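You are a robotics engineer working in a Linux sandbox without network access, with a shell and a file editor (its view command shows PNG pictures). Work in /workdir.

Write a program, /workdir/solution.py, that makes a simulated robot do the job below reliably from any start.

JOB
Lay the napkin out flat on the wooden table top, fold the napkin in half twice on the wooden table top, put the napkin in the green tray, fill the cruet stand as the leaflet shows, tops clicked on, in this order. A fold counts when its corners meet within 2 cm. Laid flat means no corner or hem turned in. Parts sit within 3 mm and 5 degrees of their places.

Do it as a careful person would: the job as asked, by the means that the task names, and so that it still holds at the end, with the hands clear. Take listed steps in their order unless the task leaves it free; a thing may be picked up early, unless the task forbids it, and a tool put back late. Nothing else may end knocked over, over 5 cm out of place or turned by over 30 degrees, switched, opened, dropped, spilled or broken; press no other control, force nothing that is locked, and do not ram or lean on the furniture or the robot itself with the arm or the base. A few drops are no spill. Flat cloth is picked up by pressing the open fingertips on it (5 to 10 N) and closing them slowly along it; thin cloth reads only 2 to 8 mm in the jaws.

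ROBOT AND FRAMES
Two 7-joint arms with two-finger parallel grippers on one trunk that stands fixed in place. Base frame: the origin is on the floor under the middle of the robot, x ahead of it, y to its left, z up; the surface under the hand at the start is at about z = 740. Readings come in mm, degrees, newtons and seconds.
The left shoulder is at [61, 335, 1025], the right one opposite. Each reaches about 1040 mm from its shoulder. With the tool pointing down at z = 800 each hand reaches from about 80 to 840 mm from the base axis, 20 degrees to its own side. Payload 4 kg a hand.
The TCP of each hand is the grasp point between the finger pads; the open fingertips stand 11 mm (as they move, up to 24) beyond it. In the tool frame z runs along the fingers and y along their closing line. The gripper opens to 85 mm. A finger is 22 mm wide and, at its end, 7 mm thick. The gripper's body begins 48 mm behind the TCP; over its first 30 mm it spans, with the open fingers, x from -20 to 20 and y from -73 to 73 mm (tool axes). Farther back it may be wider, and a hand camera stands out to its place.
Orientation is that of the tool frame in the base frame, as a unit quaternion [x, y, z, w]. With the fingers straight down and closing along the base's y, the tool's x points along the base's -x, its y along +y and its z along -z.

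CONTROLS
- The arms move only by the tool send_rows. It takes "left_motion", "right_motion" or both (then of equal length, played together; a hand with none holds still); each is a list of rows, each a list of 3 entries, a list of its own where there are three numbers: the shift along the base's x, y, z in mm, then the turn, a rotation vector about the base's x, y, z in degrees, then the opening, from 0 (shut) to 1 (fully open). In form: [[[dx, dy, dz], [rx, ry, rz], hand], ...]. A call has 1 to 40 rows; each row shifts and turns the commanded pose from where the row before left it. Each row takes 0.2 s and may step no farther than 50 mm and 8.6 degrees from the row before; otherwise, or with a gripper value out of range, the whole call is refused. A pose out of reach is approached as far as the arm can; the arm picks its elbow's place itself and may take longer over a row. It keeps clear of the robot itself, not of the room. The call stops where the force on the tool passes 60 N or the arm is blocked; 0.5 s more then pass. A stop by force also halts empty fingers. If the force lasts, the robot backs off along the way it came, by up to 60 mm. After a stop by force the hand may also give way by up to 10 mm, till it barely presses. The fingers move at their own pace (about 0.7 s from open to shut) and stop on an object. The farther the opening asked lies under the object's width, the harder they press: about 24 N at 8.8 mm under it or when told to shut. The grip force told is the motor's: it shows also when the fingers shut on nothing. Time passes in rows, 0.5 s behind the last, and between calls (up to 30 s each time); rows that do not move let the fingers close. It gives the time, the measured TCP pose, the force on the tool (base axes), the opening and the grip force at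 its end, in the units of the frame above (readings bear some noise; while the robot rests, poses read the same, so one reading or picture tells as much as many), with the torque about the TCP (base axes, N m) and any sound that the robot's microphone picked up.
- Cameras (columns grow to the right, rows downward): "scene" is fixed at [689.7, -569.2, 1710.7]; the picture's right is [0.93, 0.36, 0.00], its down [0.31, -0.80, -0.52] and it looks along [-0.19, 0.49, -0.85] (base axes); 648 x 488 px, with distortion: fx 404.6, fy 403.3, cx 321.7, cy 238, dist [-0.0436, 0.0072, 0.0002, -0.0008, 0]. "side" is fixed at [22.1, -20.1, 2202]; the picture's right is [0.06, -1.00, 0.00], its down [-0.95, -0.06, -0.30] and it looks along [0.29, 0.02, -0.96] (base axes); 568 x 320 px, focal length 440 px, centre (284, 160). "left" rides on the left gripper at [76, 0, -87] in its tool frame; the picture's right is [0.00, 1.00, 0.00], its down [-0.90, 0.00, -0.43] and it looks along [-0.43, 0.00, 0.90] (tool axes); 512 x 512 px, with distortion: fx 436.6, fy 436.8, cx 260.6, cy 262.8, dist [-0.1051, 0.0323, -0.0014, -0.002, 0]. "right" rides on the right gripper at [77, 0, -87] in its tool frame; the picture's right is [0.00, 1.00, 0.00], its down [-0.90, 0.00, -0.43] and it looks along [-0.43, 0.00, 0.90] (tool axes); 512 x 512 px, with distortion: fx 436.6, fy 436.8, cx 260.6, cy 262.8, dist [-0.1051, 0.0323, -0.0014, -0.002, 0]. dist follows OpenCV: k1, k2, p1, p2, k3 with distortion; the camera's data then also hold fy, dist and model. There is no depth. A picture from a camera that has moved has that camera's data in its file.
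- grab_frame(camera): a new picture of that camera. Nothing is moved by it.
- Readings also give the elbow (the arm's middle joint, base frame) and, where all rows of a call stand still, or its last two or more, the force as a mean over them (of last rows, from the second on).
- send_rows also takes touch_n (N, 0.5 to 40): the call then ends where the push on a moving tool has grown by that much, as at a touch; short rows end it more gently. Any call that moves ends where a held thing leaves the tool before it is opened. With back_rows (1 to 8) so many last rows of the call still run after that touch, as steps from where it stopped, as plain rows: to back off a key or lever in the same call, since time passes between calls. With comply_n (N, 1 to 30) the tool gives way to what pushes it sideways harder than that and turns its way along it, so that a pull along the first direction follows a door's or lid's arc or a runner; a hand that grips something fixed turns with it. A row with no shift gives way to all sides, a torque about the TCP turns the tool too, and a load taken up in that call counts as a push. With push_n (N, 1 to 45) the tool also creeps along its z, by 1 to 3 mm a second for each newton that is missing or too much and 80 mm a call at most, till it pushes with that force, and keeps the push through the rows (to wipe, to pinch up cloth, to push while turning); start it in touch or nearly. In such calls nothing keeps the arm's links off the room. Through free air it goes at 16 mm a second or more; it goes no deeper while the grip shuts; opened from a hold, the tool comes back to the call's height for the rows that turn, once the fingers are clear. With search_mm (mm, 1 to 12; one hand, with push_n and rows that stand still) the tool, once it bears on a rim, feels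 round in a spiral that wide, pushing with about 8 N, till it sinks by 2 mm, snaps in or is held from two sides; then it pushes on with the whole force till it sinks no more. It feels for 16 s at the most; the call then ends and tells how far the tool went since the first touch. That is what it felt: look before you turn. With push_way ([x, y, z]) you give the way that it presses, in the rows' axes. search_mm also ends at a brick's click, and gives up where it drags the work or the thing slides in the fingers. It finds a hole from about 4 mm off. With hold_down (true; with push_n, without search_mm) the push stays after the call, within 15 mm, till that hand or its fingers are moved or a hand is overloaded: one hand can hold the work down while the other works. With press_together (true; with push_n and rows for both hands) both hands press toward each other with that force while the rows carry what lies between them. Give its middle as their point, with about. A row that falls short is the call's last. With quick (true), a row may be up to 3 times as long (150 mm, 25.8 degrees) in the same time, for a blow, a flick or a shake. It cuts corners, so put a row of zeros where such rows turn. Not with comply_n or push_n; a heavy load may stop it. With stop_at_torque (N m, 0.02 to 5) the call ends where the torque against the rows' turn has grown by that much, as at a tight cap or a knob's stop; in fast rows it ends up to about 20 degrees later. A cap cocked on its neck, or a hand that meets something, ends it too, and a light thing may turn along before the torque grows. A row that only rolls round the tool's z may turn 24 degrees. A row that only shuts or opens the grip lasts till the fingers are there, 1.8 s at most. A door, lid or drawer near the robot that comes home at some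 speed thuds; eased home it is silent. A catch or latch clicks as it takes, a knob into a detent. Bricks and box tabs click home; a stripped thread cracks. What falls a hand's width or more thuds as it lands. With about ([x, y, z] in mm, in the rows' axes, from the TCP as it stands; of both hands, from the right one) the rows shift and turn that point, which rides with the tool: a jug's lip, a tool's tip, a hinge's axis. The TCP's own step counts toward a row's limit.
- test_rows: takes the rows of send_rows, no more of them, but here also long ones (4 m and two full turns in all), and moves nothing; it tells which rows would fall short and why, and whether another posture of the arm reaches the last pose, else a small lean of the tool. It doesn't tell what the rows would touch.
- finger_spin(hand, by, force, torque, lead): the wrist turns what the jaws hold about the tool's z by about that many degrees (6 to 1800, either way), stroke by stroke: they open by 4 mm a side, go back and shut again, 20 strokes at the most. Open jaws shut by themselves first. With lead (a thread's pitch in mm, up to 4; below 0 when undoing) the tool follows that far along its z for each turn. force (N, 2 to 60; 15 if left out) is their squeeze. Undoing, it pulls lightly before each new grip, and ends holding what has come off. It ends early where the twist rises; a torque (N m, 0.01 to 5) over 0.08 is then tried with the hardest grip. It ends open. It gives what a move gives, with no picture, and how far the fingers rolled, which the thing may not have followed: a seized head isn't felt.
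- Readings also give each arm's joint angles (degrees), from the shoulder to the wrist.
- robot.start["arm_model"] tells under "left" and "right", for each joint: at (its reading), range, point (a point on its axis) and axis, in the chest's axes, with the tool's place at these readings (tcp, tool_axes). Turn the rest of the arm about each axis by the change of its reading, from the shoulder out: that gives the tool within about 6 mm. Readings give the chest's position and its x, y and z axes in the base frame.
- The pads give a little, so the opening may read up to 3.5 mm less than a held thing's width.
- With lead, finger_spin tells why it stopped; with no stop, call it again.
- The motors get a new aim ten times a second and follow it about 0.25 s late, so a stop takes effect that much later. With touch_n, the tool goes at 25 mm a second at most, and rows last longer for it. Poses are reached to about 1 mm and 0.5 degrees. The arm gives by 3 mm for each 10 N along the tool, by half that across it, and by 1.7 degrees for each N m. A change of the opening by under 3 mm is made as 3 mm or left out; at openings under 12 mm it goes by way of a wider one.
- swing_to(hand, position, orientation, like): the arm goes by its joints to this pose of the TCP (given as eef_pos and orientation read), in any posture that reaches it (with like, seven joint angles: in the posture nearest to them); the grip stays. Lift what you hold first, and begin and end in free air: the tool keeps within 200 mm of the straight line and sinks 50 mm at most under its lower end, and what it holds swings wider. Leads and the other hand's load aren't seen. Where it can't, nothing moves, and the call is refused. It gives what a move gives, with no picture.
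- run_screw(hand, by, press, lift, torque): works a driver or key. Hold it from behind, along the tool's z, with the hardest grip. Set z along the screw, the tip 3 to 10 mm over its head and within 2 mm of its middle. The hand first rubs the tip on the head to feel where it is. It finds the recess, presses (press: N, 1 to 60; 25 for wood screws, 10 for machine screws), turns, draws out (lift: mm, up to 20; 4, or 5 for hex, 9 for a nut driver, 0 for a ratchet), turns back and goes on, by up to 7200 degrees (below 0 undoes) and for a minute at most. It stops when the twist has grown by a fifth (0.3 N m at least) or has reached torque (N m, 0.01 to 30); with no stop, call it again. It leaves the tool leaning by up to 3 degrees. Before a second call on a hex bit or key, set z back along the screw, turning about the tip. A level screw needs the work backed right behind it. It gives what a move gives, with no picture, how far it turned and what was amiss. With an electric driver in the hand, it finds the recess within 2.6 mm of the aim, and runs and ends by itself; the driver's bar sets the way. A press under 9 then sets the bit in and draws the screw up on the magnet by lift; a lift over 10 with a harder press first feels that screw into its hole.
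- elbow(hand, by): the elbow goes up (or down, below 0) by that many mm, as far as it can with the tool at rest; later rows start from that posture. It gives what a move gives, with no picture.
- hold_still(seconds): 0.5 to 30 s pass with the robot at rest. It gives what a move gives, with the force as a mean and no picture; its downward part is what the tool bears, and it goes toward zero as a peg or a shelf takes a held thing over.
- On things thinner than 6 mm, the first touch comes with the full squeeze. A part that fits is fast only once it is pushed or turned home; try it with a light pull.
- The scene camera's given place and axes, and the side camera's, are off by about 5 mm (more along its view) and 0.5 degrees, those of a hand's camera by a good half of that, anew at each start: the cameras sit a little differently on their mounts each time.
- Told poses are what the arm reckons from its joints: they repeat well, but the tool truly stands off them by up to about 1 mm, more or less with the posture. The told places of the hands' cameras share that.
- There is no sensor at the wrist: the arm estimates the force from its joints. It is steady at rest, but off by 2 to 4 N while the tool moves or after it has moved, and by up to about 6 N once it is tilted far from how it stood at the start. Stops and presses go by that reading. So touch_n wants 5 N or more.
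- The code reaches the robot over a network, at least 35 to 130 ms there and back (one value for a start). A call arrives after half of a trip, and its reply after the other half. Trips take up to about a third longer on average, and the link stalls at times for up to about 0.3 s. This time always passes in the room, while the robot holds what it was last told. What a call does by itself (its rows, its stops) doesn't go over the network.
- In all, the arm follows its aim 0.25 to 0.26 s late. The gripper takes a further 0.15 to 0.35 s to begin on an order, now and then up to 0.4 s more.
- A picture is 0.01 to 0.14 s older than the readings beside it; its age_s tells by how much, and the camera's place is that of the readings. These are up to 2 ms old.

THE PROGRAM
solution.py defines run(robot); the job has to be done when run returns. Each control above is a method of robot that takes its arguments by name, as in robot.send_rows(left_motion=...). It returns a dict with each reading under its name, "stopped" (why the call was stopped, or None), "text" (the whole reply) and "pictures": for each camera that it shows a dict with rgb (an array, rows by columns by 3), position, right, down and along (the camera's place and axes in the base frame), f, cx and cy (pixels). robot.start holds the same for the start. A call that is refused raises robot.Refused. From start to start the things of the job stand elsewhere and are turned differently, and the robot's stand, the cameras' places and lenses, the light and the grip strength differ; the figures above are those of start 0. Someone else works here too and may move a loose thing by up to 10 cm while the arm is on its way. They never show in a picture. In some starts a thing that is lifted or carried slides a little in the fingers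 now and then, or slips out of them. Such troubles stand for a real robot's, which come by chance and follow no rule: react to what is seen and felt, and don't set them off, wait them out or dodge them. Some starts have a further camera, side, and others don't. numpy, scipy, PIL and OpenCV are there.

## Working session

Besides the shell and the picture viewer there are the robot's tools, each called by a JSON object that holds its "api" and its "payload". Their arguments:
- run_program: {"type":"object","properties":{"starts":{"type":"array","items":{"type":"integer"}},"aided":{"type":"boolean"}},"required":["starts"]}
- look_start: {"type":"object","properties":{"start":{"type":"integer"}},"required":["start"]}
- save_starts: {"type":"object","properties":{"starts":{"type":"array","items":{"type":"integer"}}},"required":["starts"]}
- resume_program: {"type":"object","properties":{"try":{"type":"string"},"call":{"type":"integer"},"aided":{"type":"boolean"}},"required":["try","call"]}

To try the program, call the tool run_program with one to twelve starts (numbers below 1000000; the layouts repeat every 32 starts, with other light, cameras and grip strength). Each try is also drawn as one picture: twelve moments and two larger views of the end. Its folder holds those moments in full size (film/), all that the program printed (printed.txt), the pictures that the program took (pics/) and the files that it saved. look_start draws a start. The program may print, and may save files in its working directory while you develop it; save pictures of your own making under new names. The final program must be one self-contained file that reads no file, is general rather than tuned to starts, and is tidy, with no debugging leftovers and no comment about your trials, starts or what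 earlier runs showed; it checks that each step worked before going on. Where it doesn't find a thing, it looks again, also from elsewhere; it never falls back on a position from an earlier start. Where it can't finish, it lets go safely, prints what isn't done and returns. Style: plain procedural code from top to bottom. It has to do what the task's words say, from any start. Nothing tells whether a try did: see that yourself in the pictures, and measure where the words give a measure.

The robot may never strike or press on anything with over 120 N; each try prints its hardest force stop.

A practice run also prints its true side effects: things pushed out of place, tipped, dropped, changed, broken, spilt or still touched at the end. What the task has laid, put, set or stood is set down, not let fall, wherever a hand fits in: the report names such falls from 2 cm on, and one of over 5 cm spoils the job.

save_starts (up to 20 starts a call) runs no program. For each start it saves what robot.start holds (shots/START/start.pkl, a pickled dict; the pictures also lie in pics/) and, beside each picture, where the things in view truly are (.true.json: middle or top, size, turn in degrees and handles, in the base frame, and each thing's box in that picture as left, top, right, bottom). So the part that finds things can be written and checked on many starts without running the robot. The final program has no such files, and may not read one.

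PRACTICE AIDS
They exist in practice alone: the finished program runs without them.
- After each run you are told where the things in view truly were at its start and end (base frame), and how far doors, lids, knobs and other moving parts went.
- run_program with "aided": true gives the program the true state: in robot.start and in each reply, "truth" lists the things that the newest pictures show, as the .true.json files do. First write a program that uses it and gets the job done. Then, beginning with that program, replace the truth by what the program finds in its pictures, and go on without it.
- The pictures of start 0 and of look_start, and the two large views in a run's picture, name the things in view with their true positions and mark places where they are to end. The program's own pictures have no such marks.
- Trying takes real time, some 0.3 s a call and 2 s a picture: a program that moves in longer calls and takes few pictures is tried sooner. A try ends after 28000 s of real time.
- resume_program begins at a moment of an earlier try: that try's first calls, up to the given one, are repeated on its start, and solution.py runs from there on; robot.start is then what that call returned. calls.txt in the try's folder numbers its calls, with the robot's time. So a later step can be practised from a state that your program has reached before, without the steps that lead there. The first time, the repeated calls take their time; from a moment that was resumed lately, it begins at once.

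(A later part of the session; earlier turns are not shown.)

```bash
cd /workdir; cat dev/p3_find.py dev/p4_survey.py
```

```text
# ---------------------------------------------------------------- finding things

def strokes(*lines):
    """Places (radius, height, angle) on a round part; in each line one or more of the three run over a range."""
    return np.vstack([np.column_stack([np.linspace(*np.broadcast_to(value, 2), count) for value in line])
                      for *line, count in lines])


# How round parts look. Angles count from the side that faces the camera. Rings and flanks are edges;
# a cue is to show on its first places and not on its second.
FRONT, ROUND = (-70, 70), (0, 337.5)
LOOKS = {
    "cruet": {"rings": strokes((22.7, 29, FRONT, 9), (22.7, 59, FRONT, 9), (20, 4, FRONT, 6), (8.8, 108, ROUND, 16)),
              "flanks": strokes((22.7, (31, 56), 90, 5), (9.2, (90, 106), 90, 4), (20, (8, 24), 90, 2)),
              "label": (strokes((22.7, 32, FRONT, 7), (22.7, 56, FRONT, 7), (22.7, 44, (-80, 80), 5)),
                        strokes((22.7, 25, FRONT, 7), (22.7, 63, FRONT, 7), (25, (33, 54), 90, 3), (25, (33, 54), -90, 3)))},
    "shaker": {"rings": strokes((22.7, 27.5, FRONT, 9), (22.7, 45.5, FRONT, 9), (20, 4, FRONT, 6), (16.2, 72, ROUND, 16),
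                                (18.5, 57, FRONT, 6)),
               "flanks": strokes((22.7, (29, 43), 90, 4), (18.8, (60, 70), 90, 2), (20, (8, 24), 90, 3)),
               "label": (strokes((22.7, 30, FRONT, 7), (22.7, 43, FRONT, 7)),
                         strokes((25, (28, 44), 90, 3), (25, (28, 44), -90, 3), (22.7, -2, FRONT, 5), (22, 73, (110, 250), 5))),
               "grey": (strokes((18.8, 66, (-50, 50), 5)), strokes((22.7, 12, (-50, 50), 5)))},
    "top": {"rings": strokes((22.5, 12, (100, 260), 10), (22.5, 0, FRONT, 6)),
            "flanks": strokes((22.5, (3, 10), 90, 2)),
            "hole": (strokes((11.3, 16, (0, 348.75), 32), (0.7, 16, (0, 315), 8)),
                     strokes((5.7, 16, ROUND, 16), (16.5, 16, ROUND, 16)))},
    "pourer": {"rings": strokes((13, 12, FRONT, 8), (13, 0, FRONT, 8)),
               "flanks": strokes((13, (2, 14), 90, 4), ((4.0, 2.3), (23, 39), 90, 7)),
               "black": (strokes((13, 2, FRONT, 7), (13, 10, FRONT, 7)),
                         strokes((15, (2, 10), 90, 4), (15, (2, 10), -90, 4), (13, 14.5, FRONT, 7), (14, -2, FRONT, 7)))}}


def contrast(picture, name, sigma, inside, outside):
    layer = softened(picture, name, sigma)
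    return sample(layer, project(picture, inside)).mean(-1) - sample(layer, project(picture, outside)).mean(-1)


def resting(kind, values):
    """Feet and axes of parts that rest with (x, y) under their grip height, tilted so much toward a heading."""
    xy, toward, tilt = values[:, :2], np.radians(values[:, 2]), np.radians(np.clip(values[:, 3], 0, 122))
    radius = SHAPES[kind][0][0]
    gap = board_distance(xy)
    standing = tilt < 0.8
    outward = np.arctan2(board_distance(xy + [0, 1]) - gap, board_distance(xy + [1, 0]) - gap)
    propped = np.arctan2(BOARD[2], gap + radius) * (gap > 0) * (gap < radius - 2)
    toward, tilt = np.where(standing, outward, toward), np.where(standing, propped, np.maximum(tilt, 1.57 if kind == "pourer" else 1.43))
    axes = np.column_stack([np.sin(tilt) * np.cos(toward), np.sin(tilt) * np.sin(toward), np.cos(tilt)])
    downhill = np.column_stack([np.cos(tilt) * np.cos(toward), np.cos(tilt) * np.sin(toward), -np.sin(tilt)])
    feet = np.c_[xy, np.zeros(len(xy))] - axes * MIDDLE[kind]
    lowest = np.array([feet + axes * along + downhill * r for r, *ends in SHAPES[kind] for along in ends])
    floor = TABLE + BOARD[2] * (board_distance(lowest[..., :2]) < -2)
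    feet[:, 2] += np.where(standing & (gap < 0), TABLE + BOARD[2] - feet[:, 2], (floor - lowest[..., 2]).max(0))
    return feet, axes


def part_match(picture, name, feet, axes, sigma):
    """How well parts in the given poses match a picture, and how much of each the picture has in view."""
    looks = LOOKS[KINDS[name]]
    sideways = np.cross(axes, picture["position"] - feet)
    sideways /= np.linalg.norm(sideways, axis=1, keepdims=True) + 1e-9
    frames = np.stack([np.cross(sideways, axes), sideways, axes], 1)

    from_below = ((picture["position"] - feet) * axes).sum(1) < 0

    def placed(places):
        radius, angle = places[:, 0], np.radians(places[:, 2])
        front = radius * np.cos(angle) * np.where(from_below[:, None] & (places[:, 1] <= 0), -1, 1)
        return feet[:, None] + np.stack(np.broadcast_arrays(front, radius * np.sin(angle), places[:, 1]), -1) @ frames

    rings, flanks = looks["rings"], np.vstack([looks["flanks"], looks["flanks"] * [1, 1, -1]])
    points = placed(np.vstack([rings, flanks]))
    tangents = placed(np.vstack([rings + [0, 0, 3], flanks + [0, 1, 0]])) - points
    match = edge_match(picture, points, tangents, sigma).mean(1)
    for key, weight in (("label", 0.6), ("grey", 0.15), ("hole", 1.5), ("black", 0.6)):
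        if key in looks:
            match += weight * contrast(picture, name if key == "label" else key, sigma / 2, *map(placed, looks[key]))
    return match, sample(picture["clear"], project(picture, points)).mean(1) ** 4


def over_views(matches):
    """One score from the matches in several pictures, each counted as far as it has the thing in view."""
    match, weight = np.array(matches).transpose(1, 0, 2)
    return (match * weight).sum(0) / (weight.sum(0) + 0.15)


def on_table(points):
    """Whether points lie on the free table top, in front of the leaflet or beside it."""
    table = box_distance(points[..., :2] - state["board"]["foot"][:2] - TABLE_MIDDLE, TABLE_SIZE / 2) < 0
    behind = local(state["leaflet"], points)
    return table & ((behind[..., 0] < 0) | (np.abs(behind[..., 1]) > LEAFLET_WIDTH / 2))


def likely_places(picture, name):
    """Places on the table where the cue of a part is strongest."""
    kind = KINDS[name]
    size = int(radius_of(name) * picture["f"] / (picture["position"][2] - TABLE)) | 1
    layer = softened(picture, {"top": "hole", "pourer": "black"}.get(kind, name), 1.0) * picture["clear"]
    layer = cv2.blur(cv2.blur(layer, (size, size)), (size, size))
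    rows, columns = np.nonzero((layer == cv2.dilate(layer, np.ones((size, size)))) & (layer > 0.02))
    order = np.argsort(-layer[rows, columns])
    places = on_level(picture, np.vstack([np.c_[columns, rows][order], [0, 0]]), TABLE + 4 + MIDDLE[kind])[:-1]
    free = on_table(places)
    if kind in ("top", "pourer"):
        free &= sample(softened(picture, "checks", 3.0), project(picture, places)) < 0.3
        return list(places[free][:8, :2])
    return [place + depth * unit(place - picture["position"][:2]) for place in places[free][:3, :2] for depth in (0, 20)]


def find_part(pictures, name, places, avoid=()):
    """The best pose of a part near any of the places, clear of those to avoid, with its score."""
    kind = KINDS[name]
    tilts = {"top": [], "pourer": [90, 114]}.get(kind, [90])
    poses = [(0, 0)] + [(toward, tilt) for tilt in tilts for toward in range(0, 360, 20)]

    def score(values, sigma):
        feet, axes = resting(kind, values)
        marks = over_views([part_match(picture, name, feet, axes, sigma) for picture in pictures])
        for place, radius in avoid:
            marks -= np.linalg.norm(values[:, :2] - place[:2], axis=1) < radius
        return marks

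    around = np.mgrid[-2:3, -2:3].reshape(2, -1).T * radius_of(name) / 4
    places = [place for index, place in enumerate(places) if all(distance(place, other) > 7 for other in places[:index])]
    if not places:
        return []
    guesses = np.array([[(*(place + offset), *pose) for offset in around for pose in poses] for place in places])
    rough = score(guesses.reshape(-1, 4), 2.0).reshape(len(places), -1)
    spread = [2.5, 2.5, 8, 5 if kind == "pourer" else 1]
    fits = [best_fit(score, guesses[index][np.argsort(-rough[index])[:30]], spread) for index in np.argsort(-rough.max(1))[:4]]
    fits.sort(key=lambda fit: -fit[1])
    feet, axes = resting(kind, np.array([values for values, _ in fits]))
    return [{"foot": foot, "axis": axis, "score": mark} for foot, axis, (_, mark) in zip(feet, axes, fits)]


def outline(half_x, half_y, z, count=10):
    """Points round a level rectangle and the tangents there."""
    along = np.linspace(-0.9, 0.9, count)[:, None]
    sides = [([half_x * sign, 0, z] + along * [0, half_y, 0], [0, 1, 0]) for sign in (1, -1)]
    sides += [([0, half_y * sign, z] + along * [half_x, 0, 0], [1, 0, 0]) for sign in (1, -1)]
    return np.vstack([points for points, _ in sides]), np.repeat([tangent for _, tangent in sides], count, axis=0)


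def circles(centres, radius, z, count=16):
    spokes = np.c_[direction(np.arange(count) * 360 / count).T, np.zeros(count)]
    return (np.vstack([at_height(centre, z) + radius * spokes for centre in centres]),
            np.tile(np.cross(UP, spokes), (len(centres), 1)))


def find_flat(pictures, edges, guesses, spread, colour=None, level=lambda xy: TABLE):
    """The foot and yaw of a level thing with these edges (points, tangents, the way to its coloured side)."""
    def score(values, sigma):
        frames = turn(np.outer(values[:, 2], -UP))
        points = np.c_[values[:, :2], np.zeros(len(values)) + level(values[:, :2])][:, None] + edges[0] @ frames
        matches = []
        for picture in pictures:
            pixels = project(picture, points)
            match = edge_match(picture, points, edges[1] @ frames, sigma)
            clear = sample(picture["clear"], pixels) * (1 - sample(softened(picture, "checks", 3.0), pixels))
            if colour:
                inside, outside = (sample(softened(picture, colour, sigma), project(picture, points + side * edges[2] @ frames))
                                   for side in (sigma + 1, -sigma - 1))
                match += inside - outside
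            matches.append((match * clear, clear))
        match, clear = np.sum(matches, axis=0)
        return (match / (clear + 0.2)).mean(1)

    values, mark = best_fit(score, guesses, spread)
    return {"foot": at_height(values, level(values[:2])), "yaw": values[2], "score": mark}


def grid_about(point, reach, step, yaws):
    offsets = np.arange(-(reach // step) * step, reach + 1, step)
    return np.array([(point[0] + x, point[1] + y, yaw) for x in offsets for y in offsets for yaw in yaws])


def inward(points, tangents):
    across = np.cross(UP, tangents)
    return -across * np.sign((across * points).sum(1, keepdims=True))


def plan_view(pictures, name, middle, reach, z, cell):
    """A cue as seen from straight above, and the places of its cells."""
    offsets = np.arange(-reach, reach + 1, cell)
    places = np.stack(np.meshgrid(middle[0] + offsets, middle[1] + offsets, [z], indexing="ij"), -1)[:, :, 0]
    pixels = [project(picture, places) for picture in pictures]
    clear = [sample(picture["clear"], pixel) for picture, pixel in zip(pictures, pixels)]
    total = sum(sample(softened(picture, name, 1.0), pixel) * seen for picture, pixel, seen in zip(pictures, pixels, clear))
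    return total / (sum(clear) + 1e-3), places


def find_patch(pictures, colour, size, z, near, reach, yaws):
    """A level rectangle of one colour on the wood, within reach of a point."""
    layer, places = plan_view(pictures, colour, near, reach + 250, z, 5)
    inner, outer = (ndimage.uniform_filter(layer, (size[:2] + margin) // 5) for margin in (0, 60))
    fit = (2.2 * inner - 1.5 * outer) * (np.abs(places[..., :2] - near).max(-1) <= reach)
    middle = places.reshape(-1, 3)[np.argmax(fit)]
    edges = outline(size[0] / 2, size[1] / 2, z - TABLE)
    return find_flat(pictures, (*edges, inward(*edges)), grid_about(middle, 25, 5, yaws), [3, 3, 1.5], colour)


def find_leaflet(pictures):
    lean = np.array([np.sin(np.radians(LEAFLET_LEAN)), 0, np.cos(np.radians(LEAFLET_LEAN))])
    marks = [((0, y, 2), (0, 1, 0), (1, 0, 0)) for y in np.linspace(-200, 200, 20)]
    marks += [(lean * up + [0, side * LEAFLET_WIDTH / 2, 0], lean, (0, -side, 0)) for side in (1, -1) for up in range(10, 110, 15)]
    guesses = grid_about(state["board"]["foot"] + [215, 205, 0], 64, 8, range(-16, 17, 4))
    return find_flat(pictures, np.array(marks, float).transpose(1, 0, 2), guesses, [4, 4, 1.5], "grey")


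def stand_level(xy):
    """The height of the stand's foot, on the board, propped on its edge or on the table."""
    return TABLE + np.interp(board_distance(xy), [0, 65, 75], [BOARD[2], BOARD[2] / 2, 0])


def find_stand(pictures, guesses):
    wells = circles(np.mgrid[-1:2:2, -1:2:2].reshape(2, -1).T * WELL_SPACING / 2, WELL_RADIUS, STAND[2])
    edges = [np.vstack(pair) for pair in zip(outline(STAND[0] / 2, STAND[1] / 2, STAND[2], 8), wells)]
    return find_flat(pictures, edges, guesses, [3, 3, 2], level=stand_level)


def search_stand(pictures):
    brown, places = plan_view(pictures, "stand", state["board"]["foot"], 450, TABLE + STAND[2], 6)
    checks = plan_view(pictures, "checks", state["board"]["foot"], 450, TABLE + STAND[2], 6)[0]
    share = ndimage.uniform_filter(brown * (checks < 0.2) * on_table(places), 18)
    peaks = (share == ndimage.maximum_filter(share, 15)) & (share > 0.5 * share.max())
    return max((find_stand(pictures, grid_about(place, 42, 7, range(0, 90, 9))) for place in places[peaks][:4]),
               key=lambda stand: stand["score"])


# ---------------------------------------------------------------- keeping track of things

# The least score at which a thing counts as seen.
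SURE = {"cruet": 0.4, "shaker": 0.42, "top": 0.62, "pourer": 0.5, "stand": 0.16}
# Places over the table, from the board's middle, from which the right camera looks for things.
VIEWPOINTS = [(40, -220), (40, 120), (-90, -60), (190, -120), (-90, -330), (20, 330), (190, -380)]
REST = {"left": np.array([480.0, 400.0, 1050.0]), "right": np.array([480.0, -430.0, 1050.0])}


def rest(hand):
    """Takes an empty hand to its place of rest, and its arm back to a plain posture if it has wound itself up."""
    state["grip"][hand] = FULL_OPENING
    stuck = travel(hand, REST[hand], tool_axes(0.0))
    if stuck:
        withdraw(hand, max(1020 - position(hand)[2], 0))
    joints = reading(hand, "joint angles")
    if (stuck or min(joints[1], joints[5]) < 0 or abs(joints[4]) > 100) and position(hand)[2] > 960:
        pose = {"position": REST[hand].tolist(), "orientation": Rotation.from_matrix(tool_axes(0.0)).as_quat().tolist()}
        state["reply"] = state["robot"].swing_to(hand=hand, **pose, like=[0, 20, 0, 80, 0, 80, 0])


def view_from(hand, xy, away=490.0, yaw=None):
    """A picture of a place on the table from as nearly straight above as the arm allows."""
    state["grip"][hand] = FULL_OPENING
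    outward = direction(bearing(hand, xy))
    for tilt in sorted(range(-45, 46, 5), key=abs):
        lean = -outward * tilt
        pose = looking_down(at_height(xy, TABLE) - away * tool_axes(0.0, lean)[:, 2], heading(outward) if yaw is None else yaw, lean)
        if comfortable(hand, *pose) and hand_room([pose], FULL_OPENING) > 20 and not travel(hand, *pose):
            break
    return look(hand)


def view_aslant(hand, picture):
    """A second picture of what a picture shows, from some way to one side."""
    aim = on_level(picture, [picture["cx"], picture["cy"]], TABLE)[0]
    for side in (90, 45, 270, 135, 315, 0, 180, 225):
        along = turn(at_height(direction(side + 90), 0) * 20) @ picture["along"]
        pose = looking_down(aim - along * 520, 0.0, unit(along[:2]) * np.degrees(np.arccos(-along[2])))
        if comfortable(hand, *pose) and hand_room([pose], FULL_OPENING) > 20 and not travel(hand, *pose):
            break
    return look(hand)


def look_closely(point, yaw, ignore=(), load=None):
    """A slanting picture of a point from the nearest that has room, with the camera on the side `yaw` if it can be."""
    poses = []
    for swing in sorted(range(-180, 180, 30), key=abs):
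        for away in (170, 230):
            axes = tool_axes(yaw + swing)
            for _ in range(3):
                axes = eased("right", point - axes @ [-40, 0, away], axes)[1]
            pose = point - axes @ [-40, 0, away], axes
            if comfortable("right", *pose):
                too_steep = unit(pose[0] + axes @ CAMERA_IN_TOOL - point)[2] > direction(14)[0]
                poses.append((min(hand_room([pose], state["grip"]["right"], ignore, load), 20) - 8 * too_steep, pose))
    for _, pose in sorted(poses, key=lambda entry: -entry[0])[:6]:
        stopped = travel("right", *pose, ignore=ignore, load=load)
        if stopped != OUT_OF_REACH:
            if stopped and load is not None:
                raise Lost
            return look("right")
    raise Unfinished("a thing lies out of the right hand's reach")


def without_placed(picture):
    """The picture, with the parts that are in their places blanked out."""
    clear = picture["clear"].copy()
    for name in state["placed"]:
        rims = [circles([seat_of(name)], radius_of(name), seat_of(name)[2] + up)[0] for up in (0, height_of(name))]
        cv2.fillConvexPoly(clear, cv2.convexHull(project(picture, np.vstack(rims)).astype(np.int32)), 0)
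    return dict(picture, clear=clear)


def sightings(pictures, name):
    """The places where the pictures show a loose part of this name's kind, the surest first."""
    pictures = [without_placed(picture) for picture in pictures]
    places = [middle_of(name)[:2]] if name in state else []
    places += [place for picture in pictures for place in likely_places(picture, name)]
    avoid = [(state["stand"]["foot"], STAND[0] / 2)] if "stand" in state else []
    found = []
    for part in find_part(pictures, name, places, avoid):
        part["middle"] = part["foot"] + part["axis"] * MIDDLE[KINDS[name]]
        if part["score"] > SURE[KINDS[name]] and all(distance(part["middle"], other["middle"]) > 16 for other in found):
            found.append(part)
    return found


def twin_of(name):
    return next((other for other in KINDS if other != name and KINDS[other] == KINDS[name] and name.split()[1] == other.split()[1]
                 and KINDS[name] in ("top", "pourer")), None)


def note_parts(pictures):
    """Notes where the pictures show the parts that are still loose."""
    loose = [name for name in KINDS if name not in state["placed"]]
    for name in loose:
        twins = [other for other in loose if other in (name, twin_of(name))]
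        if name == twins[0]:
            found = sightings(pictures, name)
            for other in twins:
                state.pop(other, None)
            state.update(zip(twins, found))


def note_stand(stand):
    """Keeps the count of the wells as the stand is seen anew."""
    if "stand" in state:
        stand["yaw"] = state["stand"]["yaw"] + wrap(stand["yaw"] - state["stand"]["yaw"], 90)
    state["stand"] = stand
    for name in state["placed"]:
        state[name] = {"foot": seat_of(name), "axis": UP}


def survey(wanted=(), pictures=()):
    """Looks over the table, and on from other places as long as a wanted thing is missing."""
    pictures = list(pictures)
    for count, offset in enumerate(VIEWPOINTS, 1):
        pictures.append(view_from("right", state["board"]["foot"][:2] + offset))
        if count >= 2:
            stand = search_stand(pictures)
            if stand["score"] > SURE["stand"]:
                note_stand(stand)
            note_parts(pictures)
            if all(name in state for name in wanted):
                return pictures
    raise Unfinished("not found: " + ", ".join(name for name in wanted if name not in state))


def first_look():
    """Finds the board, the tray and the leaflet from high above, then all the loose things."""
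    follow(path_to({"left": (np.array([450.0, 200.0, 1200.0]), tool_axes(bearing("left", [450, 200]))),
                    "right": (np.array([450.0, -450.0, 1200.0]), tool_axes(bearing("right", [450, -450])))}))
    for hand in HANDS:
        raise_elbow(hand)
    pictures = []
    for x, left, right in ((570, 130, -500), (600, 230, -380), (570, 40, -600)):
        follow(path_to({"left": looking_down(np.array([x, left, 1400.0])), "right": looking_down(np.array([x, right, 1400.0]))}))
        pictures += [look(hand) for hand in HANDS]
        state["board"] = find_patch(pictures, "grey", BOARD, TABLE + BOARD[2], np.array([500, -375]), 200, (-4, 0, 4))
        near = state["board"]["foot"][:2] + [-80, 610]
        state["tray"] = find_patch(pictures, "tray", TRAY, TABLE + TRAY[2] - 2, near, 150, range(-30, 31, 5))
        state["leaflet"] = find_leaflet(pictures)
        if all(state[name]["score"] > 0.45 for name in ("board", "tray", "leaflet")):
            break
    else:
        raise Unfinished("the board, the tray or the leaflet was not found")
    rest("left")
    survey((), pictures)


def locate(name, yaw):
    """Fixes the place of a loose part from close by; searches for it if it is no longer where it was."""
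    state["grip"]["right"] = FULL_OPENING
    for _ in range(5):
        if name not in state:
            survey([name])
        expected, twin = middle_of(name), twin_of(name)
        found = sightings([look_closely(expected, yaw)], name)
        if twin in state and len(found) == 1 and distance(found[0]["middle"], middle_of(twin)) < 12 < distance(found[0]["middle"], expected):
            found = []
        if not found:
            del state[name]
            yaw += 75
            continue
        found.sort(key=lambda part: distance(part["middle"], expected))
        state[name] = found[0]
        if len(found) > 1 and twin and twin not in state["placed"]:
            state[twin] = found[1]
        if distance(found[0]["middle"], expected) < 35:
            return
    raise Unfinished(f"the {name} was not found")


def locate_stand(yaw, ignore=(), load=None):
    """Fixes the stand's place from close by; with a load in the hand it only notes a clear change."""
    for _ in range(4):
        expected = state["stand"]
        pictures = [look_closely(expected["foot"] + UP * (STAND[2] + 40 * bool(state["placed"])), yaw, ignore, load)]
        stand = find_stand(pictures, grid_about(expected["foot"], 8, 4, expected["yaw"] + np.arange(-4, 5, 4)))
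        wider = find_stand(pictures, grid_about(expected["foot"], 112, 7, range(0, 90, 9))) if stand["score"] < 0.22 else stand
        if wider["score"] > max(stand["score"] + 0.05, SURE["stand"]):
            note_stand(wider)
        elif stand["score"] > SURE["stand"] or load is not None:
            if load is None:
                note_stand(stand)
            return
        else:
            survey()
            yaw += 60
    raise Unfinished("the stand was not found")
```

```bash
cd /workdir; cat dev/p5_parts.py dev/p8_job.py dev/p9_run.py
```

```text
# ---------------------------------------------------------------- handling the parts

# The leaflet, seen from above: oil, cheese, chili and vinegar stand anticlockwise in the wells.
WELLS = {"oil cruet": 0, "cheese shaker": 1, "chili shaker": 2, "vinegar cruet": 3}
CAPS = {"first pourer": "oil cruet", "second pourer": "vinegar cruet", "first top": "cheese shaker", "second top": "chili shaker"}
# Where the fingers cross a part's axis, how far their tips pass it, and how deep the part goes into its place.
GRIP = {"cruet": (56.0, 10.0), "shaker": (46.0, 10.0), "pourer": (9.0, 7.0), "top": (8.0, 5.5)}
SINKS = {"cruet": 21.0, "shaker": 21.0, "pourer": 10.0, "top": 10.0}
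# The least score at which a part counts as seen in its place.
SEATED = {"cruet": 0.38, "shaker": 0.4, "pourer": 0.33, "top": 0.7}


def seat_of(name):
    """Where the foot of a part belongs."""
    if name in CAPS:
        return seat_of(CAPS[name]) + UP * (height_of(CAPS[name]) - SINKS[KINDS[name]])
    stand = state["stand"]
    well = stand["foot"][:2] + direction(stand["yaw"] + 45 + 90 * WELLS[name]) * WELL_SPACING / np.sqrt(2)
    return at_height(well, stand["foot"][2] + STAND[2] - SINKS[KINDS[name]])


def tilt_of(axis):
    return np.degrees(np.arccos(np.clip(axis[2], -1, 1)))


def ways_to_take(axis, to_set_upright):
    """Orientations of the hand that close squarely on a part, with how awkward each is."""
    toward, tilt = heading(axis), tilt_of(axis)
    if tilt < 45:
        tipped = turn(unit(np.cross(UP, axis)) * tilt)
        return [(abs(pitch) / 2, tipped @ tool_axes(yaw, direction(yaw) * pitch))
                for yaw in range(0, 360, 15) for pitch in (0, 10, -10, 20, -20, 30, -30)]
    if to_set_upright:
        return [((tilt - lean) / 15, tool_axes(yaw, -direction(toward) * lean))
                for yaw in (toward, toward + 180) for lean in (0, 15, 30, 45, 60) if tilt - lean < 100]
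    return [(abs(pitch) / 6 + abs(roll) / 2, turn(axis * roll) @ tool_axes(yaw, direction(yaw) * pitch))
            for yaw in (toward, toward + 180) for pitch in (0, 15, -15, 30, -30) for roll in (0, 8, -8, 16, -16)]


def as_held(name, part, point, axes):
    """A part in the frame of the hand that has closed on it, with balls that cover it."""
    foot, axis = (part["foot"] - point) @ axes * [1, 0, 1], unit(part["axis"] @ axes * [1, 0, 1])
    load = [(*(foot + axis * along), radius) for radius, low, high in SHAPES[KINDS[name]]
            for along in np.linspace(low + min(radius, high - low) / 2, high - 3, 4)]
    return {"name": name, "foot": foot, "axis": axis, "load": np.array(load)}


def pose_to_put(held, foot, yaw, lying=False):
    """The hand's pose that has the held part's foot at a point, upright or lying."""
    pitch = np.degrees(np.arctan2(held["axis"][0], -held["axis"][2]))
    axes = tool_axes(yaw, direction(yaw) * (pitch - lying * np.copysign(90, pitch)))
    return foot - axes @ held["foot"], axes


def can_stand(held):
    """Whether the held part could be set upright on the table."""
    return held["name"] not in CAPS and held["axis"][2] < -0.6


def yaws_to_seat(held):
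    """The yaws at which the hand has room to set the held part in its place, the best first."""
    name, plans = held["name"], []
    for yaw in range(0, 360, 15):
        point, axes = pose_to_put(held, seat_of(name), yaw)
        poses = [(point + UP * up, axes) for up in (0, 30, 70)]
        if all(comfortable("right", *pose) for pose in poses):
            room = hand_room(poses, 2 * radius_of(name) + 12, [name, CAPS.get(name)])
            plans += [(abs(wrap(yaw - bearing("right", point))) / 40 - min(room, 12), yaw)] * (room > 0)
    return [yaw for _, yaw in sorted(plans)]


def plan_grasps(name, part, to_set_upright):
    """Poses and openings that take a part, those with the most room about first."""
    along, past = GRIP[KINDS[name]]
    width = 2 * radius_of(name)
    to_turn_up = to_set_upright and tilt_of(part["axis"]) > 45
    plans = []
    for awkward, axes in ways_to_take(part["axis"], to_set_upright):
        point = part["foot"] + part["axis"] * along + axes[:, 2] * (past - fingertip_reach(width))
        if not comfortable("right", point, axes):
            continue
        if to_turn_up and len(yaws_to_seat(as_held(name, part, point, axes))) < 2:
            if not can_stand(as_held(name, part, point, axes)):
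                continue
            awkward += 12
        swing = abs(wrap(yaw_and_lean(axes)[0] - bearing("right", point)))
        options = []
        for spare in (22, 11):
            lift = max(2.0 - min(floor_room(point, axes, width), floor_room(point, axes, width + spare)), 0)
            poses = [eased("right", point + UP * (lift + up), axes) for up in (0, 20, 50, 100)]
            room = hand_room(poses, width + spare, [name])
            if room > (2 if to_turn_up else -3) and lift < 9:
                options.append((awkward + swing / 40 + 1.5 * lift - min(room, 10) - spare / 4, poses[0], width + spare))
        plans += sorted(options, key=lambda plan: plan[0])[:1]
    return [plan[1:] for plan in sorted(plans, key=lambda plan: plan[0])]


def take(name, to_set_upright):
    """Closes the hand on a part and lifts it a little. Returns how it sits in the hand, or None if it is not to be had."""
    part = state[name]
    top = max(part["foot"][2], (part["foot"] + part["axis"] * height_of(name))[2]) + radius_of(name) * np.hypot(*part["axis"][:2])
    for (point, axes), width in plan_grasps(name, part, to_set_upright)[:6]:
        state["grip"]["right"] = width
        above = eased("right", at_height(point, max(top + 36, point[2] + 25)), axes)
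        if not travel("right", *above) and in_reach(path_to({"right": (point, axes)})):
            break
    else:
        return None
    if move("right", point + UP * 14, axes, speed=10) or move("right", point, axes, speed=5, touch_n=9):
        if position("right")[2] > point[2] + 3:
            raise Lost
    set_grip(["right"], [0])
    if not -(11 if KINDS[name] == "pourer" else 4.5) < opening("right") - 2 * radius_of(name) < 2.5:
        raise Lost
    held = state["held"] = as_held(name, part, position("right"), orientation("right"))
    carry_on(shift(["right"], UP * 18, 8))
    return held


def carry_on(stopped):
    """Ends the carrying of a thing that is no longer in the hand, or has run into something."""
    if stopped or opening("right") < 12:
        raise Lost


def let_go(held):
    del state["held"]
    set_grip(["right"], [2 * radius_of(held["name"]) + 12])
    withdraw("right", 55)


def put_down(held, point, axes):
    """Sets the held part down with the hand at a pose; False if the arm cannot get there."""
    name = held["name"]
    stopped = travel("right", point + UP * 18, axes, 35, [name], held["load"])
    if stopped == OUT_OF_REACH:
        return False
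    carry_on(stopped)
    move("right", point - UP * 7, speed=4, touch_n=6)
    point, axes = position("right"), orientation("right")
    state[name] = {"foot": point + axes @ held["foot"], "axis": axes @ held["axis"]}
    let_go(held)
    return True


def set_aside(held, clear_of_work=None):
    """Puts the held part down in a free place: a bottle upright if the grip allows it, else as it was taken."""
    name = held["name"]
    lying = tilt_of(state[name]["axis"]) > 45 and not can_stand(held)
    radius = height_of(name) / 2 + 8 if lying else radius_of(name)
    for spot in free_spots(middle_of(name), radius, [name], clear_of_work and clear_of_work + radius)[:400:4]:
        for yaw in yaw_and_lean(orientation("right"))[0] + np.array([0, 45, -45, 90, -90]):
            axis = pose_to_put(held, spot, yaw, lying)[1] @ held["axis"]
            pose = pose_to_put(held, spot + lying * (UP * radius_of(name) - axis * height_of(name) / 2), yaw, lying)
            if comfortable("right", *pose) and hand_room([pose], 2 * radius_of(name) + 12, [name]) > 5 and put_down(held, *pose):
                return
    raise Unfinished(f"there is no free place for the {name}")


def lay_ready(held):
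    """Lays the held part where, and the way round that, the hand can take it to set it upright."""
    name = held["name"]
    for spot in free_spots(state["board"]["foot"] + [-20, 230, 0], height_of(name) / 2 + 8, [name])[:600:20]:
        for toward in sorted(range(-180, 180, 20), key=lambda toward: abs(wrap(toward - bearing("right", spot) + 100))):
            axis = at_height(direction(toward), 0)
            part = {"foot": spot + UP * radius_of(name) - axis * height_of(name) / 2, "axis": axis}
            pose = pose_to_put(held, part["foot"], toward + 180 * (held["axis"][0] < 0), lying=True)
            if comfortable("right", *pose) and len(plan_grasps(name, part, True)) > 1 and put_down(held, *pose):
                return
    set_aside(held)
    raise Unfinished(f"there is no room to set the {name} upright")


def pick_up(name, to_set_upright):
    """Takes a loose part; one that lies badly for being set upright is first laid ready."""
    for _ in range(3):
        if name not in state:
            survey([name])
        plans = plan_grasps(name, state[name], False)
        locate(name, yaw_and_lean(plans[0][0][1])[0] if plans else bearing("right", middle_of(name)))
        held = take(name, to_set_upright)
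        if held:
            return held
        held = to_set_upright and tilt_of(state[name]["axis"]) > 45 and take(name, False)
        if not held:
            break
        lay_ready(held)
    raise Unfinished(f"the hand cannot get at the {name}")


def foot_height(held):
    return (position("right") + orientation("right") @ held["foot"])[2]


def hover_over_seat(held, offset):
    """Brings the held part just over its place. Returns the hand's yaw there, or None."""
    name = held["name"]
    for yaw in yaws_to_seat(held)[:6]:
        entry = seat_of(name) + offset + UP * SINKS[KINDS[name]]
        stopped = travel("right", *pose_to_put(held, entry + UP * 28, yaw), 30, [name], held["load"])
        if stopped != OUT_OF_REACH:
            carry_on(stopped)
            if in_reach(path_to({"right": pose_to_put(held, seat_of(name), yaw)})):
                carry_on(move("right", *pose_to_put(held, entry + UP * 8, yaw), speed=10))
                return yaw
    return None


def fit_in(held):
    """Lowers the held part into its well or onto its bottle; it lets go only when the part is in."""
    name = held["name"]
    sinks = SINKS[KINDS[name]]
    for attempt in range(3):
        locate_stand((yaws_to_seat(held) + [0])[0], [name], held["load"])
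        seat, offset = seat_of(name), at_height(direction(180 * attempt) * 2.5 * (attempt > 0), 0)
        yaw = hover_over_seat(held, offset)
        if yaw is None:
            break
        move("right", *pose_to_put(held, seat + offset - UP * 5, yaw), speed=4, touch_n=7)
        if foot_height(held) > seat[2] + 0.2 * sinks and opening("right") > 12:
            set_grip(["right"], [state["grip"]["right"]] * 5, push_n=10, search_mm=5, push_way=[0, 0, -1])
        carry_on(None)
        if -4 < foot_height(held) - seat[2] < 0.28 * sinks:
            return let_go(held)
        carry_on(shift(["right"], UP * 40, 10))
    raise Lost


def press_home(name):
    """Presses a pourer or top with the fingertips until it clicks."""
    seat, clicks = seat_of(name), state["clicks"]
    point = seat + UP * (SHAPES[KINDS[name]][0][2] + fingertip_reach(14))
    options = [eased("right", point, tool_axes(yaw))[1] for yaw in bearing("right", seat) + np.arange(-90, 91, 15)]
    options.sort(key=lambda axes: -hand_room([(point, axes)], 14, [name, CAPS[name]]))
    state["grip"]["right"] = 14.0
    if all(travel("right", point + UP * 40, axes) for axes in options):
        raise Unfinished(f"the hand cannot get at the {name} to press it on")
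    move("right", point + UP * 8, speed=10)
    move("right", point - UP * 5, speed=4, touch_n=6)
    for force in (25, 35, 44):
        if state["clicks"] == clicks and abs(position("right")[2] - point[2]) < 16:
            set_grip(["right"], [14] * 6, push_n=force)
    withdraw("right", 55)


def recover(from_rest):
    """Sets down what the hand still has, lifts it and looks over the table anew."""
    if "held" in state and abs(opening("right") - 2 * radius_of(state["held"]["name"])) < 10:
        try:
            set_aside(state["held"])
        except (Lost, Unfinished):
            shift(["right"], UP * (TABLE + 20 - position("right")[2]), 5, touch_n=6)
    state.pop("held", None)
    set_grip(["right"], [min(max(opening("right") + 12, 50), FULL_OPENING)])
    withdraw("right", 60, 15)
    state["reply"] = state["robot"].hold_still(seconds=1.5)
    if from_rest:
        rest("right")
    survey()


def persist(step, *arguments):
    """Takes a step anew after a miss or a slip, and from the arm's plain posture where it found no way."""
    setbacks = 0
    while True:
        try:
            return step(*arguments)
        except (Lost, Unfinished) as reason:
            setbacks += 1 if isinstance(reason, Lost) else 3
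            if setbacks > 8:
                raise Unfinished(str(reason) or "it was missed or lost again and again") from reason
            recover(isinstance(reason, Unfinished))


def sits_in_place(name):
    """Whether any of a few looks from outside the stand shows the part in its place."""
    seat, kind = seat_of(name), KINDS[name]
    feet = seat + np.mgrid[-4:5, -4:5, :1].reshape(3, -1).T
    for swing in (0, 60, -60):
        picture = look_closely(seat + UP * MIDDLE[kind], heading(seat - state["stand"]["foot"]) + swing)
        match, in_view = part_match(picture, name, feet, np.tile(UP, (len(feet), 1)), 1.0)
        if (match * (in_view > 0.5)).max() > SEATED[kind]:
            return True
    return False


def note_placed(name):
    state["placed"].append(name)
    state[name] = {"foot": seat_of(name), "axis": UP}


def mount(name):
    """Puts a part in its place. A bottle has to be seen there, and a pourer or top has to be heard to click."""
    held = name not in state["placed"] and pick_up(name, True)
    clicks = state["clicks"]
    if held:
        fit_in(held)
        note_placed(name)
    for _ in range(3):
        if name in CAPS and state["clicks"] == clicks:
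            press_home(name)
        locate_stand(yaw_and_lean(orientation("right"))[0])
        if name in CAPS and state["clicks"] > clicks:
            return
        if not sits_in_place(name):
            state["placed"].remove(name)
            del state[name]
            survey()
            if name in state or name in CAPS:
                raise Lost
            note_placed(name)
        if name not in CAPS:
            return
    raise Unfinished(f"the {name} did not click on")


def in_work_area(name):
    part = state[name]
    ends = np.array([part["foot"], part["foot"] + part["axis"] * height_of(name)])
    return outside_work_area(ends[:, :2]).min() < radius_of(name) + (45 if ends[:, 2].max() > TABLE + 60 else 12)


def park_part(name):
    if name in state and in_work_area(name):
        set_aside(pick_up(name, False), 50)


def stand_is_parked():
    stand = state["stand"]
    corners = stand["foot"][:2] + direction(stand["yaw"] + 45 + np.arange(4) * 90).T * STAND[0] / np.sqrt(2)
    level = board_distance(stand["foot"][:2]) < -25 or board_distance(corners).min() > 2 and board_distance(stand["foot"][:2]) > 68
    return level and outside_work_area(corners).min() > 5 and 355 < distance(stand["foot"], SHOULDER["right"]) < 560


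def park_stand():
    """Takes the stand by two opposite wells and sets it level, clear of the work area."""
    for _ in range(3):
        point = state["stand"]["foot"] + UP * 31
        poses = [eased("right", point, tool_axes(state["stand"]["yaw"] + 45 + 90 * quarter)) for quarter in range(4)]
        poses = [pose for pose in poses if comfortable("right", *pose)]
        axes = max(poses, key=lambda pose: min(hand_room([pose], FULL_OPENING, ["stand"]), 12)
                   - abs(wrap(yaw_and_lean(pose[1])[0] - bearing("right", point))) / 40)[1]
        state["grip"]["right"] = FULL_OPENING
        locate_stand(yaw_and_lean(axes)[0])
        if stand_is_parked():
            return
        stand = state["stand"]
        yaw = stand["yaw"] + 45 + 90 * round((yaw_and_lean(axes)[0] - stand["yaw"] - 45) / 90)
        point, axes = eased("right", stand["foot"] + UP * 31, tool_axes(yaw))
        point = at_height(point - 20 * axes[:, 2], point[2])
        if travel("right", point + UP * 35, axes):
            raise Lost
        move("right", point + UP * 12, speed=10)
        move("right", point, speed=5, touch_n=8)
        if position("right")[2] > point[2] + 4:
            raise Lost
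        set_grip(["right"], [0])
        if abs(opening("right") - 50.5) > 4:
            raise Lost
        hold = position("right")[2] - stand["foot"][2]
        load = np.array([(x, y, hold - 16, 15) for x in range(-80, 81, 16) for y in range(-80, 81, 16) if abs(x) + abs(y) <= 80], float)
        carry_on(shift(["right"], UP * 16, 8))
        for spot in free_spots(stand["foot"], 94, ["stand"], 105)[:200:20]:
            if travel("right", spot + UP * (hold + 16), axes, 20, ["stand"], load) != OUT_OF_REACH:
                break
        shift(["right"], UP * (TABLE + hold - 8 - position("right")[2]), 4, touch_n=6)
        stand["foot"] = position("right") - UP * hold
        set_grip(["right"], [62])
        withdraw("right", 50)
    raise Unfinished("the stand could not be set aside")


def fill_stand():
    """The leaflet's order: cruets, shakers, pourers, tops."""
    rest("left")
    survey()
    persist(park_stand)
    for name in KINDS:
        if name in CAPS and CAPS[name] not in state["placed"]:
            print(f"Not done: mounting the {name} (its bottle is not in the stand)")
        else:
            attempt(f"mounting the {name}", persist, mount, name)


# ---------------------------------------------------------------- the job

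def clear_work_area():
    """Moves the bottles and the stand out of the strip where the napkin is to be spread."""
    if "stand" not in state:
        uncover_stand()
        rest("left")
    for name in KINDS:
        persist(park_part, name)
    uncover_stand()
    rest("left")
    persist(park_stand)


def let_go_safely():
    """Sets down whatever the hands still hold and lifts them."""
    for hand in HANDS:
        if state["grip"][hand] == 0:
            shift([hand], UP * (TABLE + 15 - position(hand)[2]), 8, touch_n=7)
            set_grip([hand], [min(opening(hand) + 24, FULL_OPENING)])
            withdraw(hand, 70)
    state.pop("held", None)


def attempt(what, step, *arguments):
    """Takes a step of the job; where it fails, lets go and tells what is not done."""
    try:
        step(*arguments)
    except (Unfinished, state["robot"].Refused) as reason:
        print(f"Not done: {what} ({reason})")
        let_go_safely()
        return False
    return True


def run(robot):
    state.update(robot=robot, reply=robot.start, grip=dict.fromkeys(HANDS, FULL_OPENING), cameras={}, placed=[], clicks=0,
                 random=np.random.default_rng(0))
    if attempt("any of the job", first_look):
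        attempt("clearing a place for the napkin", clear_work_area)
        attempt("the napkin", do_napkin)
        attempt("the cruet stand", fill_stand)
        for hand in HANDS:
            rest(hand)
```

```bash
cd /workdir; cat dev/xlib.py dev/x5.py dev/x10.py dev/build.sh
```

```text
import time, json, traceback
LOG=open('log.txt','w'); JL=open('joints.txt','w')
np.set_printoptions(suppress=True,linewidth=170,precision=1)
def log(*a):
    print(*a,file=LOG,flush=True)
X={'n':0,'calls':0,'truth':{},'tag':''}
class Spy:
    def __init__(s,robot): s.r=robot; s.start=robot.start; s.Refused=robot.Refused
    def __getattr__(s,name):
        def call(**k):
            r=getattr(s.r,name)(**k); X['calls']+=1
            if 'right_eef_pos' in r: print(X['calls'],name,r['clock'],*(f"{h[0]} {np.round(r[h+'_eef_pos'])} {np.round(r[h+'_joint angles'])}" for h in HANDS),file=JL,flush=True)
            if name=='grab_frame':
                X['n']+=1; h=k['camera']; p=r['pictures'][h]; f=f"x{X['n']:03d}_{X['tag']}"; X['file']=f
                cv2.imwrite(f+'.png',p['rgb'][:,:,::-1]); d={a:(v.tolist() if hasattr(v,'tolist') else v) for a,v in p.items() if a!='rgb'}
                if h in HANDS: d.update(hand=h,tcp=position(h).tolist(),axes=orientation(h).tolist(),opening=opening(h))
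                d['truth']=X['last']=r.get('truth') or []; json.dump(d,open(f+'.json','w'))
            elif name=='send_rows':
                hs=[h for h in HANDS if h+'_motion' in k]; o={a:v for a,v in k.items() if 'motion' not in a}
                extra=[l for l in r['text'].split('\n') if l.startswith(('heard','the right tool','the left tool')) or 'short' in l]
                if o or r['stopped'] or extra or X.get('all') or (len(k[hs[0]+'_motion'])==1 and not any(k[hs[0]+'_motion'][0][0])):
                    log(f"    c{X['calls']} t{r['clock']:.0f}",*(f"{h[0]}{np.array(r[h+'_eef_pos'])} F{np.array(r[h+'_contact_force']).round()} o{r[h+'_opening']}" for h in hs),o or '',(r['stopped'] or '').split(':',1)[-1][:46],[e[:130] for e in extra] or '',reading(hs[0],'joint angles').round() if 'short' in r['text'] else '')
            elif name=='test_rows' and 'fall short' in r['text']: log('    test:',r['text'][:170].replace('\n',' ').replace('(1 is at the shoulder)',''),reading([h for h in HANDS if h+'_motion' in k][0],'joint angles').round())
            elif name=='elbow': log('    elbow',reading(k['hand'],'joint angles').round(),'->',np.round(r[k['hand']+'_joint angles']))
            return r
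        return call
def true_of(name):
    return [t for t in X.get('last',[]) if t['name']=={'pourer':'pourer','top':'shaker top'}.get(KINDS.get(name),{'stand':'cruet stand'}.get(name,name))]
def short(a):
    if isinstance(a,dict): return a.get('name','{}')
    if isinstance(a,(float,np.floating)): return f'{a:.0f}'
    return a if isinstance(a,(str,int,bool)) else ''
def trace(name,after=None):
    f=globals()[name]
    def g(*a,**k):
        old=X['tag']; X['tag']=(name+'-'+str(short(a[0]) if a else '')).replace(' ','-').strip('-')
        if not after: log(f"{name} {' '.join(str(short(x)) for x in a)} c{X['calls']} t{state['reply']['clock']:.0f}")
        try: r=f(*a,**k)
        except Lost: log('  LOST in',name); raise
        finally: X['tag']=old
        if after: after(r,*a)
        return r
    g.__name__=name; globals()[name]=g
def a_locate(r,name,yaw):
    s=state[name]; c=s['foot']+s['axis']*height_of(name)/2; T=true_of(name); t=min(T,key=lambda t:distance(t['centre'],c)) if T else None
    log('  locate',name,X['file'][:4],c.round(),f"tilt {tilt_of(s['axis']):.0f} to {heading(s['axis']):.0f} s{s['score']:.2f}",*(('err',c-t['centre'],'tilt',t['tilt']) if t else ()))
def a_stand(r,yaw,*a):
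    s=state['stand']; T=true_of('stand')
    log('  stand',X['file'][:4],s['foot'].round(),f"s{s['score']:.2f}",*(('err',s['foot']+13*UP-T[0]['centre'],round(wrap(s['yaw']-T[0]['yaw'],90),1)) if T else ()))
    if not a and state['placed']:
        n=state['placed'][-1]; c=seat_of(n)+UP*height_of(n)/2; T=true_of(n)
        if T: t=min(T,key=lambda t:distance(t['centre'],c)); log('  PLACED',n,'true-seat',t['centre']-c,'tilt',t['tilt'])
def a_take(r,name,up): log('  took',name,*(('foot',r['foot'],'pitch',round(np.degrees(np.arctan2(r['axis'][0],-r['axis'][2]))),'gf',state['reply']['right_gripper_force']) if r else ('NONE',)))
def xinit(robot):
    state.update(robot=Spy(robot),reply=robot.start,cameras={},placed=[],clicks=0,random=np.random.default_rng(0),grip={h:(85.0 if robot.start[h+'_opening']>80 else 0.0 if robot.start[h+'_opening']<9 else robot.start[h+'_opening']) for h in HANDS})
    for n in('survey','set_aside','lay_ready','recover','mount','park_stand','fit_in','press_home','first_look'): trace(n)
    trace('locate',a_locate); trace('locate_stand',a_stand); trace('take',a_take); trace('sits_in_place',lambda r,n:log('  sits',n,r)); before('let_go',lambda:'held' in state and 'stand' in state and log('  depth',round(foot_height(state['held'])-seat_of(state['held']['name'])[2],1))); X['t0']=time.time()
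def guarded(f,*a):
    try: f(*a); log('DONE',f.__name__,f"t{state['reply']['clock']:.0f} real {time.time()-X['t0']:.0f}"); return True
    except Unfinished as e: log('UNFINISHED',f.__name__,e)
    except Exception: log('CRASH',traceback.format_exc()[-900:])

def plan_png(shape,tag,marks=()):
    p=shape['picture']; o=np.arange(-200,200,1.0); mid=(shape['outline'].min(0)+shape['outline'].max(0))/2; P=np.stack(np.meshgrid(mid[0]-o,mid[1]-o,[741.],indexing='ij'),-1)[:,:,0]
    im=cv2.remap(p['rgb'][:,:,::-1].copy(),project(p,P).astype(np.float32),None,cv2.INTER_CUBIC); px=lambda q:(int(round(mid[1]-q[1]+200)),int(round(mid[0]-q[0]+200)))
    for q in shape['outline'][::5]: cv2.circle(im,px(q),0,(255,255,0),-1)
    for i,q in enumerate(shape['truth'].get('own_corners',[])): cv2.putText(im,str(i),px(q),0,0.45,(255,0,0),2); cv2.circle(im,px(q),2,(255,0,0),-1)
    for a,b,col in marks: cv2.line(im,px(a),px(b),col,2)
    cv2.putText(im,tag,(4,392),0,0.6,(0,255,255),2); cv2.imwrite(shape['file'],im)
def a_see(shape,*a):
    T=true_of('napkin'); t=shape['truth']=T[0] if T else {}; c,sides,stray=as_rectangle(shape); shape['file']='n'+X['file'][1:4]+'.png'; X['shape']=shape
    C=np.array(t.get('own_corners',np.zeros((4,3)))); d=lambda i,j:round(distance(C[i],C[j])); D=sorted(d(i,j) for i in range(4) for j in range(i))
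    shape['tag']=f"{t.get('lies_open')} "+(f"gap {D[-1]}" if D[-1]<60 else f"gaps {D[0]},{D[1]}" if D[1]<60 else '')+f" st{stray:.0f}"; plan_png(shape,shape['tag'])
    log('  SEE',shape['file'],shape['tag'],'sides',sides.round(),'z',C[:,2]-740,'top',t.get('top_z'),'mid',c.mean(0).round())
def a_pinch(r,poses,width,*a):
    log('  pinch',width,*(f"{h[0]} yaw {yaw_and_lean(p[1])[0]:.0f} lean {np.linalg.norm(yaw_and_lean(p[1])[1]):.0f} o{opening(h)}" for h,p in poses.items()))
    if 'shape' in X: plan_png(X['shape'],X['shape']['tag'],[((p[0]+p[1][:,2]*24-p[1][:,1]*width/2),(p[0]+p[1][:,2]*24+p[1][:,1]*width/2),(0,255,0) if h=='left' else (255,0,255)) for h,p in poses.items()])
def a_corners(r,shape):
    C=np.array(X['shape']['truth'].get('own_corners',np.zeros((4,3))))[:,:2]
    log('  corners',*(f"{a['worth']:.2f}/{b['worth']:.2f}{a['red']}:{np.argmin(D)}@{D.min():.0f}".replace(', ','') for a,b in r if a['red'] and max(a['worth'],b['worth'])>0 for D in [np.linalg.norm(C-(a['point']-37*a['along']-15*a['inward']),axis=1)]),'hems',sum(not a['red'] and a['worth']>0.2 for a,b in r))
def a_relief(r,s,p):
    o=np.arange(-200,200,1.0); mid=(s['outline'].min(0)+s['outline'].max(0))/2; P=np.stack(np.meshgrid(mid[0]-o,mid[1]-o,indexing='ij'),-1)
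    im=cv2.applyColorMap(np.clip((sample(s['relief'],(P-s['origin'])[...,::-1]/2)+2)*10,0,255).astype(np.uint8),cv2.COLORMAP_TURBO)
    M=np.zeros((400,400),np.uint8); cv2.fillPoly(M,[np.round((mid-s['outline']+200)[:,::-1]).astype(np.int32)],1); im[M==0]=0; cv2.imwrite('h'+s['file'][1:],im)
def tips(tag,cams=('scene',)):
    for c in cams: X['tag']=tag+'-'+c; state['robot'].grab_frame(camera=c)
    if not true_of('napkin'): return log('  TIP',tag,'unseen')
    C=np.array(true_of('napkin')[0]['own_corners']); out=[]
    for h in HANDS:
        t=fingertips(h); k=int(np.argmin(np.linalg.norm(C-t,axis=1))); d=C[k]-t
        out.append(f"{h[0]}{k} out {d[1]*SIDE[h]:.0f} x {d[0]:.0f} z{C[k][2]-740:.0f} o{opening(h)} |")
    log('  TIP',tag,X['file'][:4],*out)
def a_lay(r,start,end,floor,hang,angle,span,turns):
    log('  laid',start.round(),end.round(),f'span {span:.0f}',*(f"{h[0]} o{opening(h)} err {np.linalg.norm(position(h)-pair_at(end,floor+6,angle,span,turns)[h][0]):.0f}" for h in turns))
    pass
def napkin_traces():
    for n in('spread','smooth','turn_out','fetch_napkin','fold_first','fold_second','put_in_tray','uncover_stand','slide_pressed'): trace(n)
    trace('see_napkin',a_see); trace('pinch_up',a_pinch); trace('possible_holds',a_corners); trace('add_relief',a_relief); trace('lay_down',a_lay); trace('corner_gap',a_meet); trace('in_tray',lambda r,s:r and log('  in tray'))
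    trace('choose_holds',lambda r,*a:log('  holds',r and ''.join('C' if h['red'] else 'a' for h in r['holds'].values())+f" span {r['span']:.0f} way {r['way']} angle {r['angle']:.0f} final {share_a_hem(*r['holds'].values())} worth {[round(h['worth'],2) for h in r['holds'].values()]}"))
    trace('locate_tray',lambda r:log('  tray',state['tray']))
def a_meet(r,shape,red,loose):
    log('  MEET',f'est{r:.0f}',X['shape']['tag'],red,(np.array(X['shape']['truth'].get('own_corners',np.zeros((4,3))))-[0,0,740]).astype(int).tolist())

def resumed(robot,board,tray,leaflet):
    r=robot.hold_still(seconds=0.5); robot.start.update({k:v for k,v in r.items() if k not in robot.start})
    robot.start.setdefault('arm_model',{'left':{'axis':[[0,0,-1]]*7,'tool_axes':[[0,0,-1]]*3},'right':{'axis':[[0,0,1]]*7,'tool_axes':[[0,0,-1]]*3}})
    xinit(robot); napkin_traces(); state['reply']=r
    for k,v in (('board',board),('tray',tray),('leaflet',leaflet)): state[k]={'foot':np.array([v[0],v[1],740.]),'yaw':v[2]}
def peek(tag,cams=('scene',)):
    for c in cams: X['tag']=tag+'-'+c; state['robot'].grab_frame(camera=c)
    T=true_of('napkin')
    if T: C=np.array(T[0]['own_corners']); log('  PEEK',tag,X['file'][:4],(C-[0,0,740]).astype(int).tolist(),'top',T[0]['top_z'],[opening(h) for h in HANDS])
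def before(name,f):
    g=globals()[name]; globals()[name]=lambda *a,**k:(f(),g(*a,**k))[1]
def after(name,f):
    g=globals()[name]; globals()[name]=lambda *a,**k:(g(*a,**k),f())[0]
def run(robot):
    xinit(robot); napkin_traces(); globals().update(MOST_PASSES=9,MOST_FOLDS=2,print=lambda *a,**k:(LOG.write(' '.join(map(str,a))+'\n'),LOG.flush()))
    f=choose_holds
    def capped(*a):
        if state['reply']['clock']>620: raise Unfinished('time cap')
        return f(*a)
    globals()['choose_holds']=capped
    if guarded(first_look):
        for step in (clear_work_area,do_napkin,fill_stand): guarded(step) or let_go_safely()
        for h in HANDS: rest(h)
def run(robot):
    xinit(robot); napkin_traces(); globals().update(MOST_FOLDS=3)
    k=int(abs(robot.start['pictures']['scene']['position'][0])*10)%2
    globals()['CLOSED_CORNER_PINCH']=[(50,60),(66,78)][k]; log('VARIANT',CLOSED_CORNER_PINCH)
    f=choose_holds
    def capped(*a):
        if state['reply']['clock']>CAP: raise Unfinished('time cap')
        return f(*a)
    globals()['choose_holds']=capped
    g=corner_gap
    def gap(s,red,l):
        r=g(s,red,l)
        if l==0: add_relief(s,view_aslant('left',s['picture'])); return min(r,15) if r<30 else r
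        X['trays']=X.get('trays',0)+1
        return 99 if X['trays']==1 else 0
    globals()['corner_gap']=gap
    h=fold_first
    def first(*a):
        if state['reply']['clock']>CAP+30: raise Unfinished('time cap')
        return h(*a)
    globals()['fold_first']=first
    before('fold_second',lambda:peek('strip',('right',))); after('take_loose_corners',lambda:peek('taken',('right',)))
    sg=set_grip
    def grip(hands,widths,**o):
        if list(widths)==[8,14]: peek('swung',('right',))
        return sg(hands,widths,**o)
    globals()['set_grip']=grip
    if guarded(first_look) and guarded(clear_work_area): guarded(do_napkin)
CAP=560
#!/bin/bash
# build.sh [experiment]: assembles solution.py
cd /workdir
if [ -n "$1" ]; then cat dev/p[0-8]*.py dev/xlib.py dev/$1.py > solution.py; else cat dev/p[0-9]*.py > solution.py; fi
python3 -m py_compile solution.py && wc -l solution.py
```

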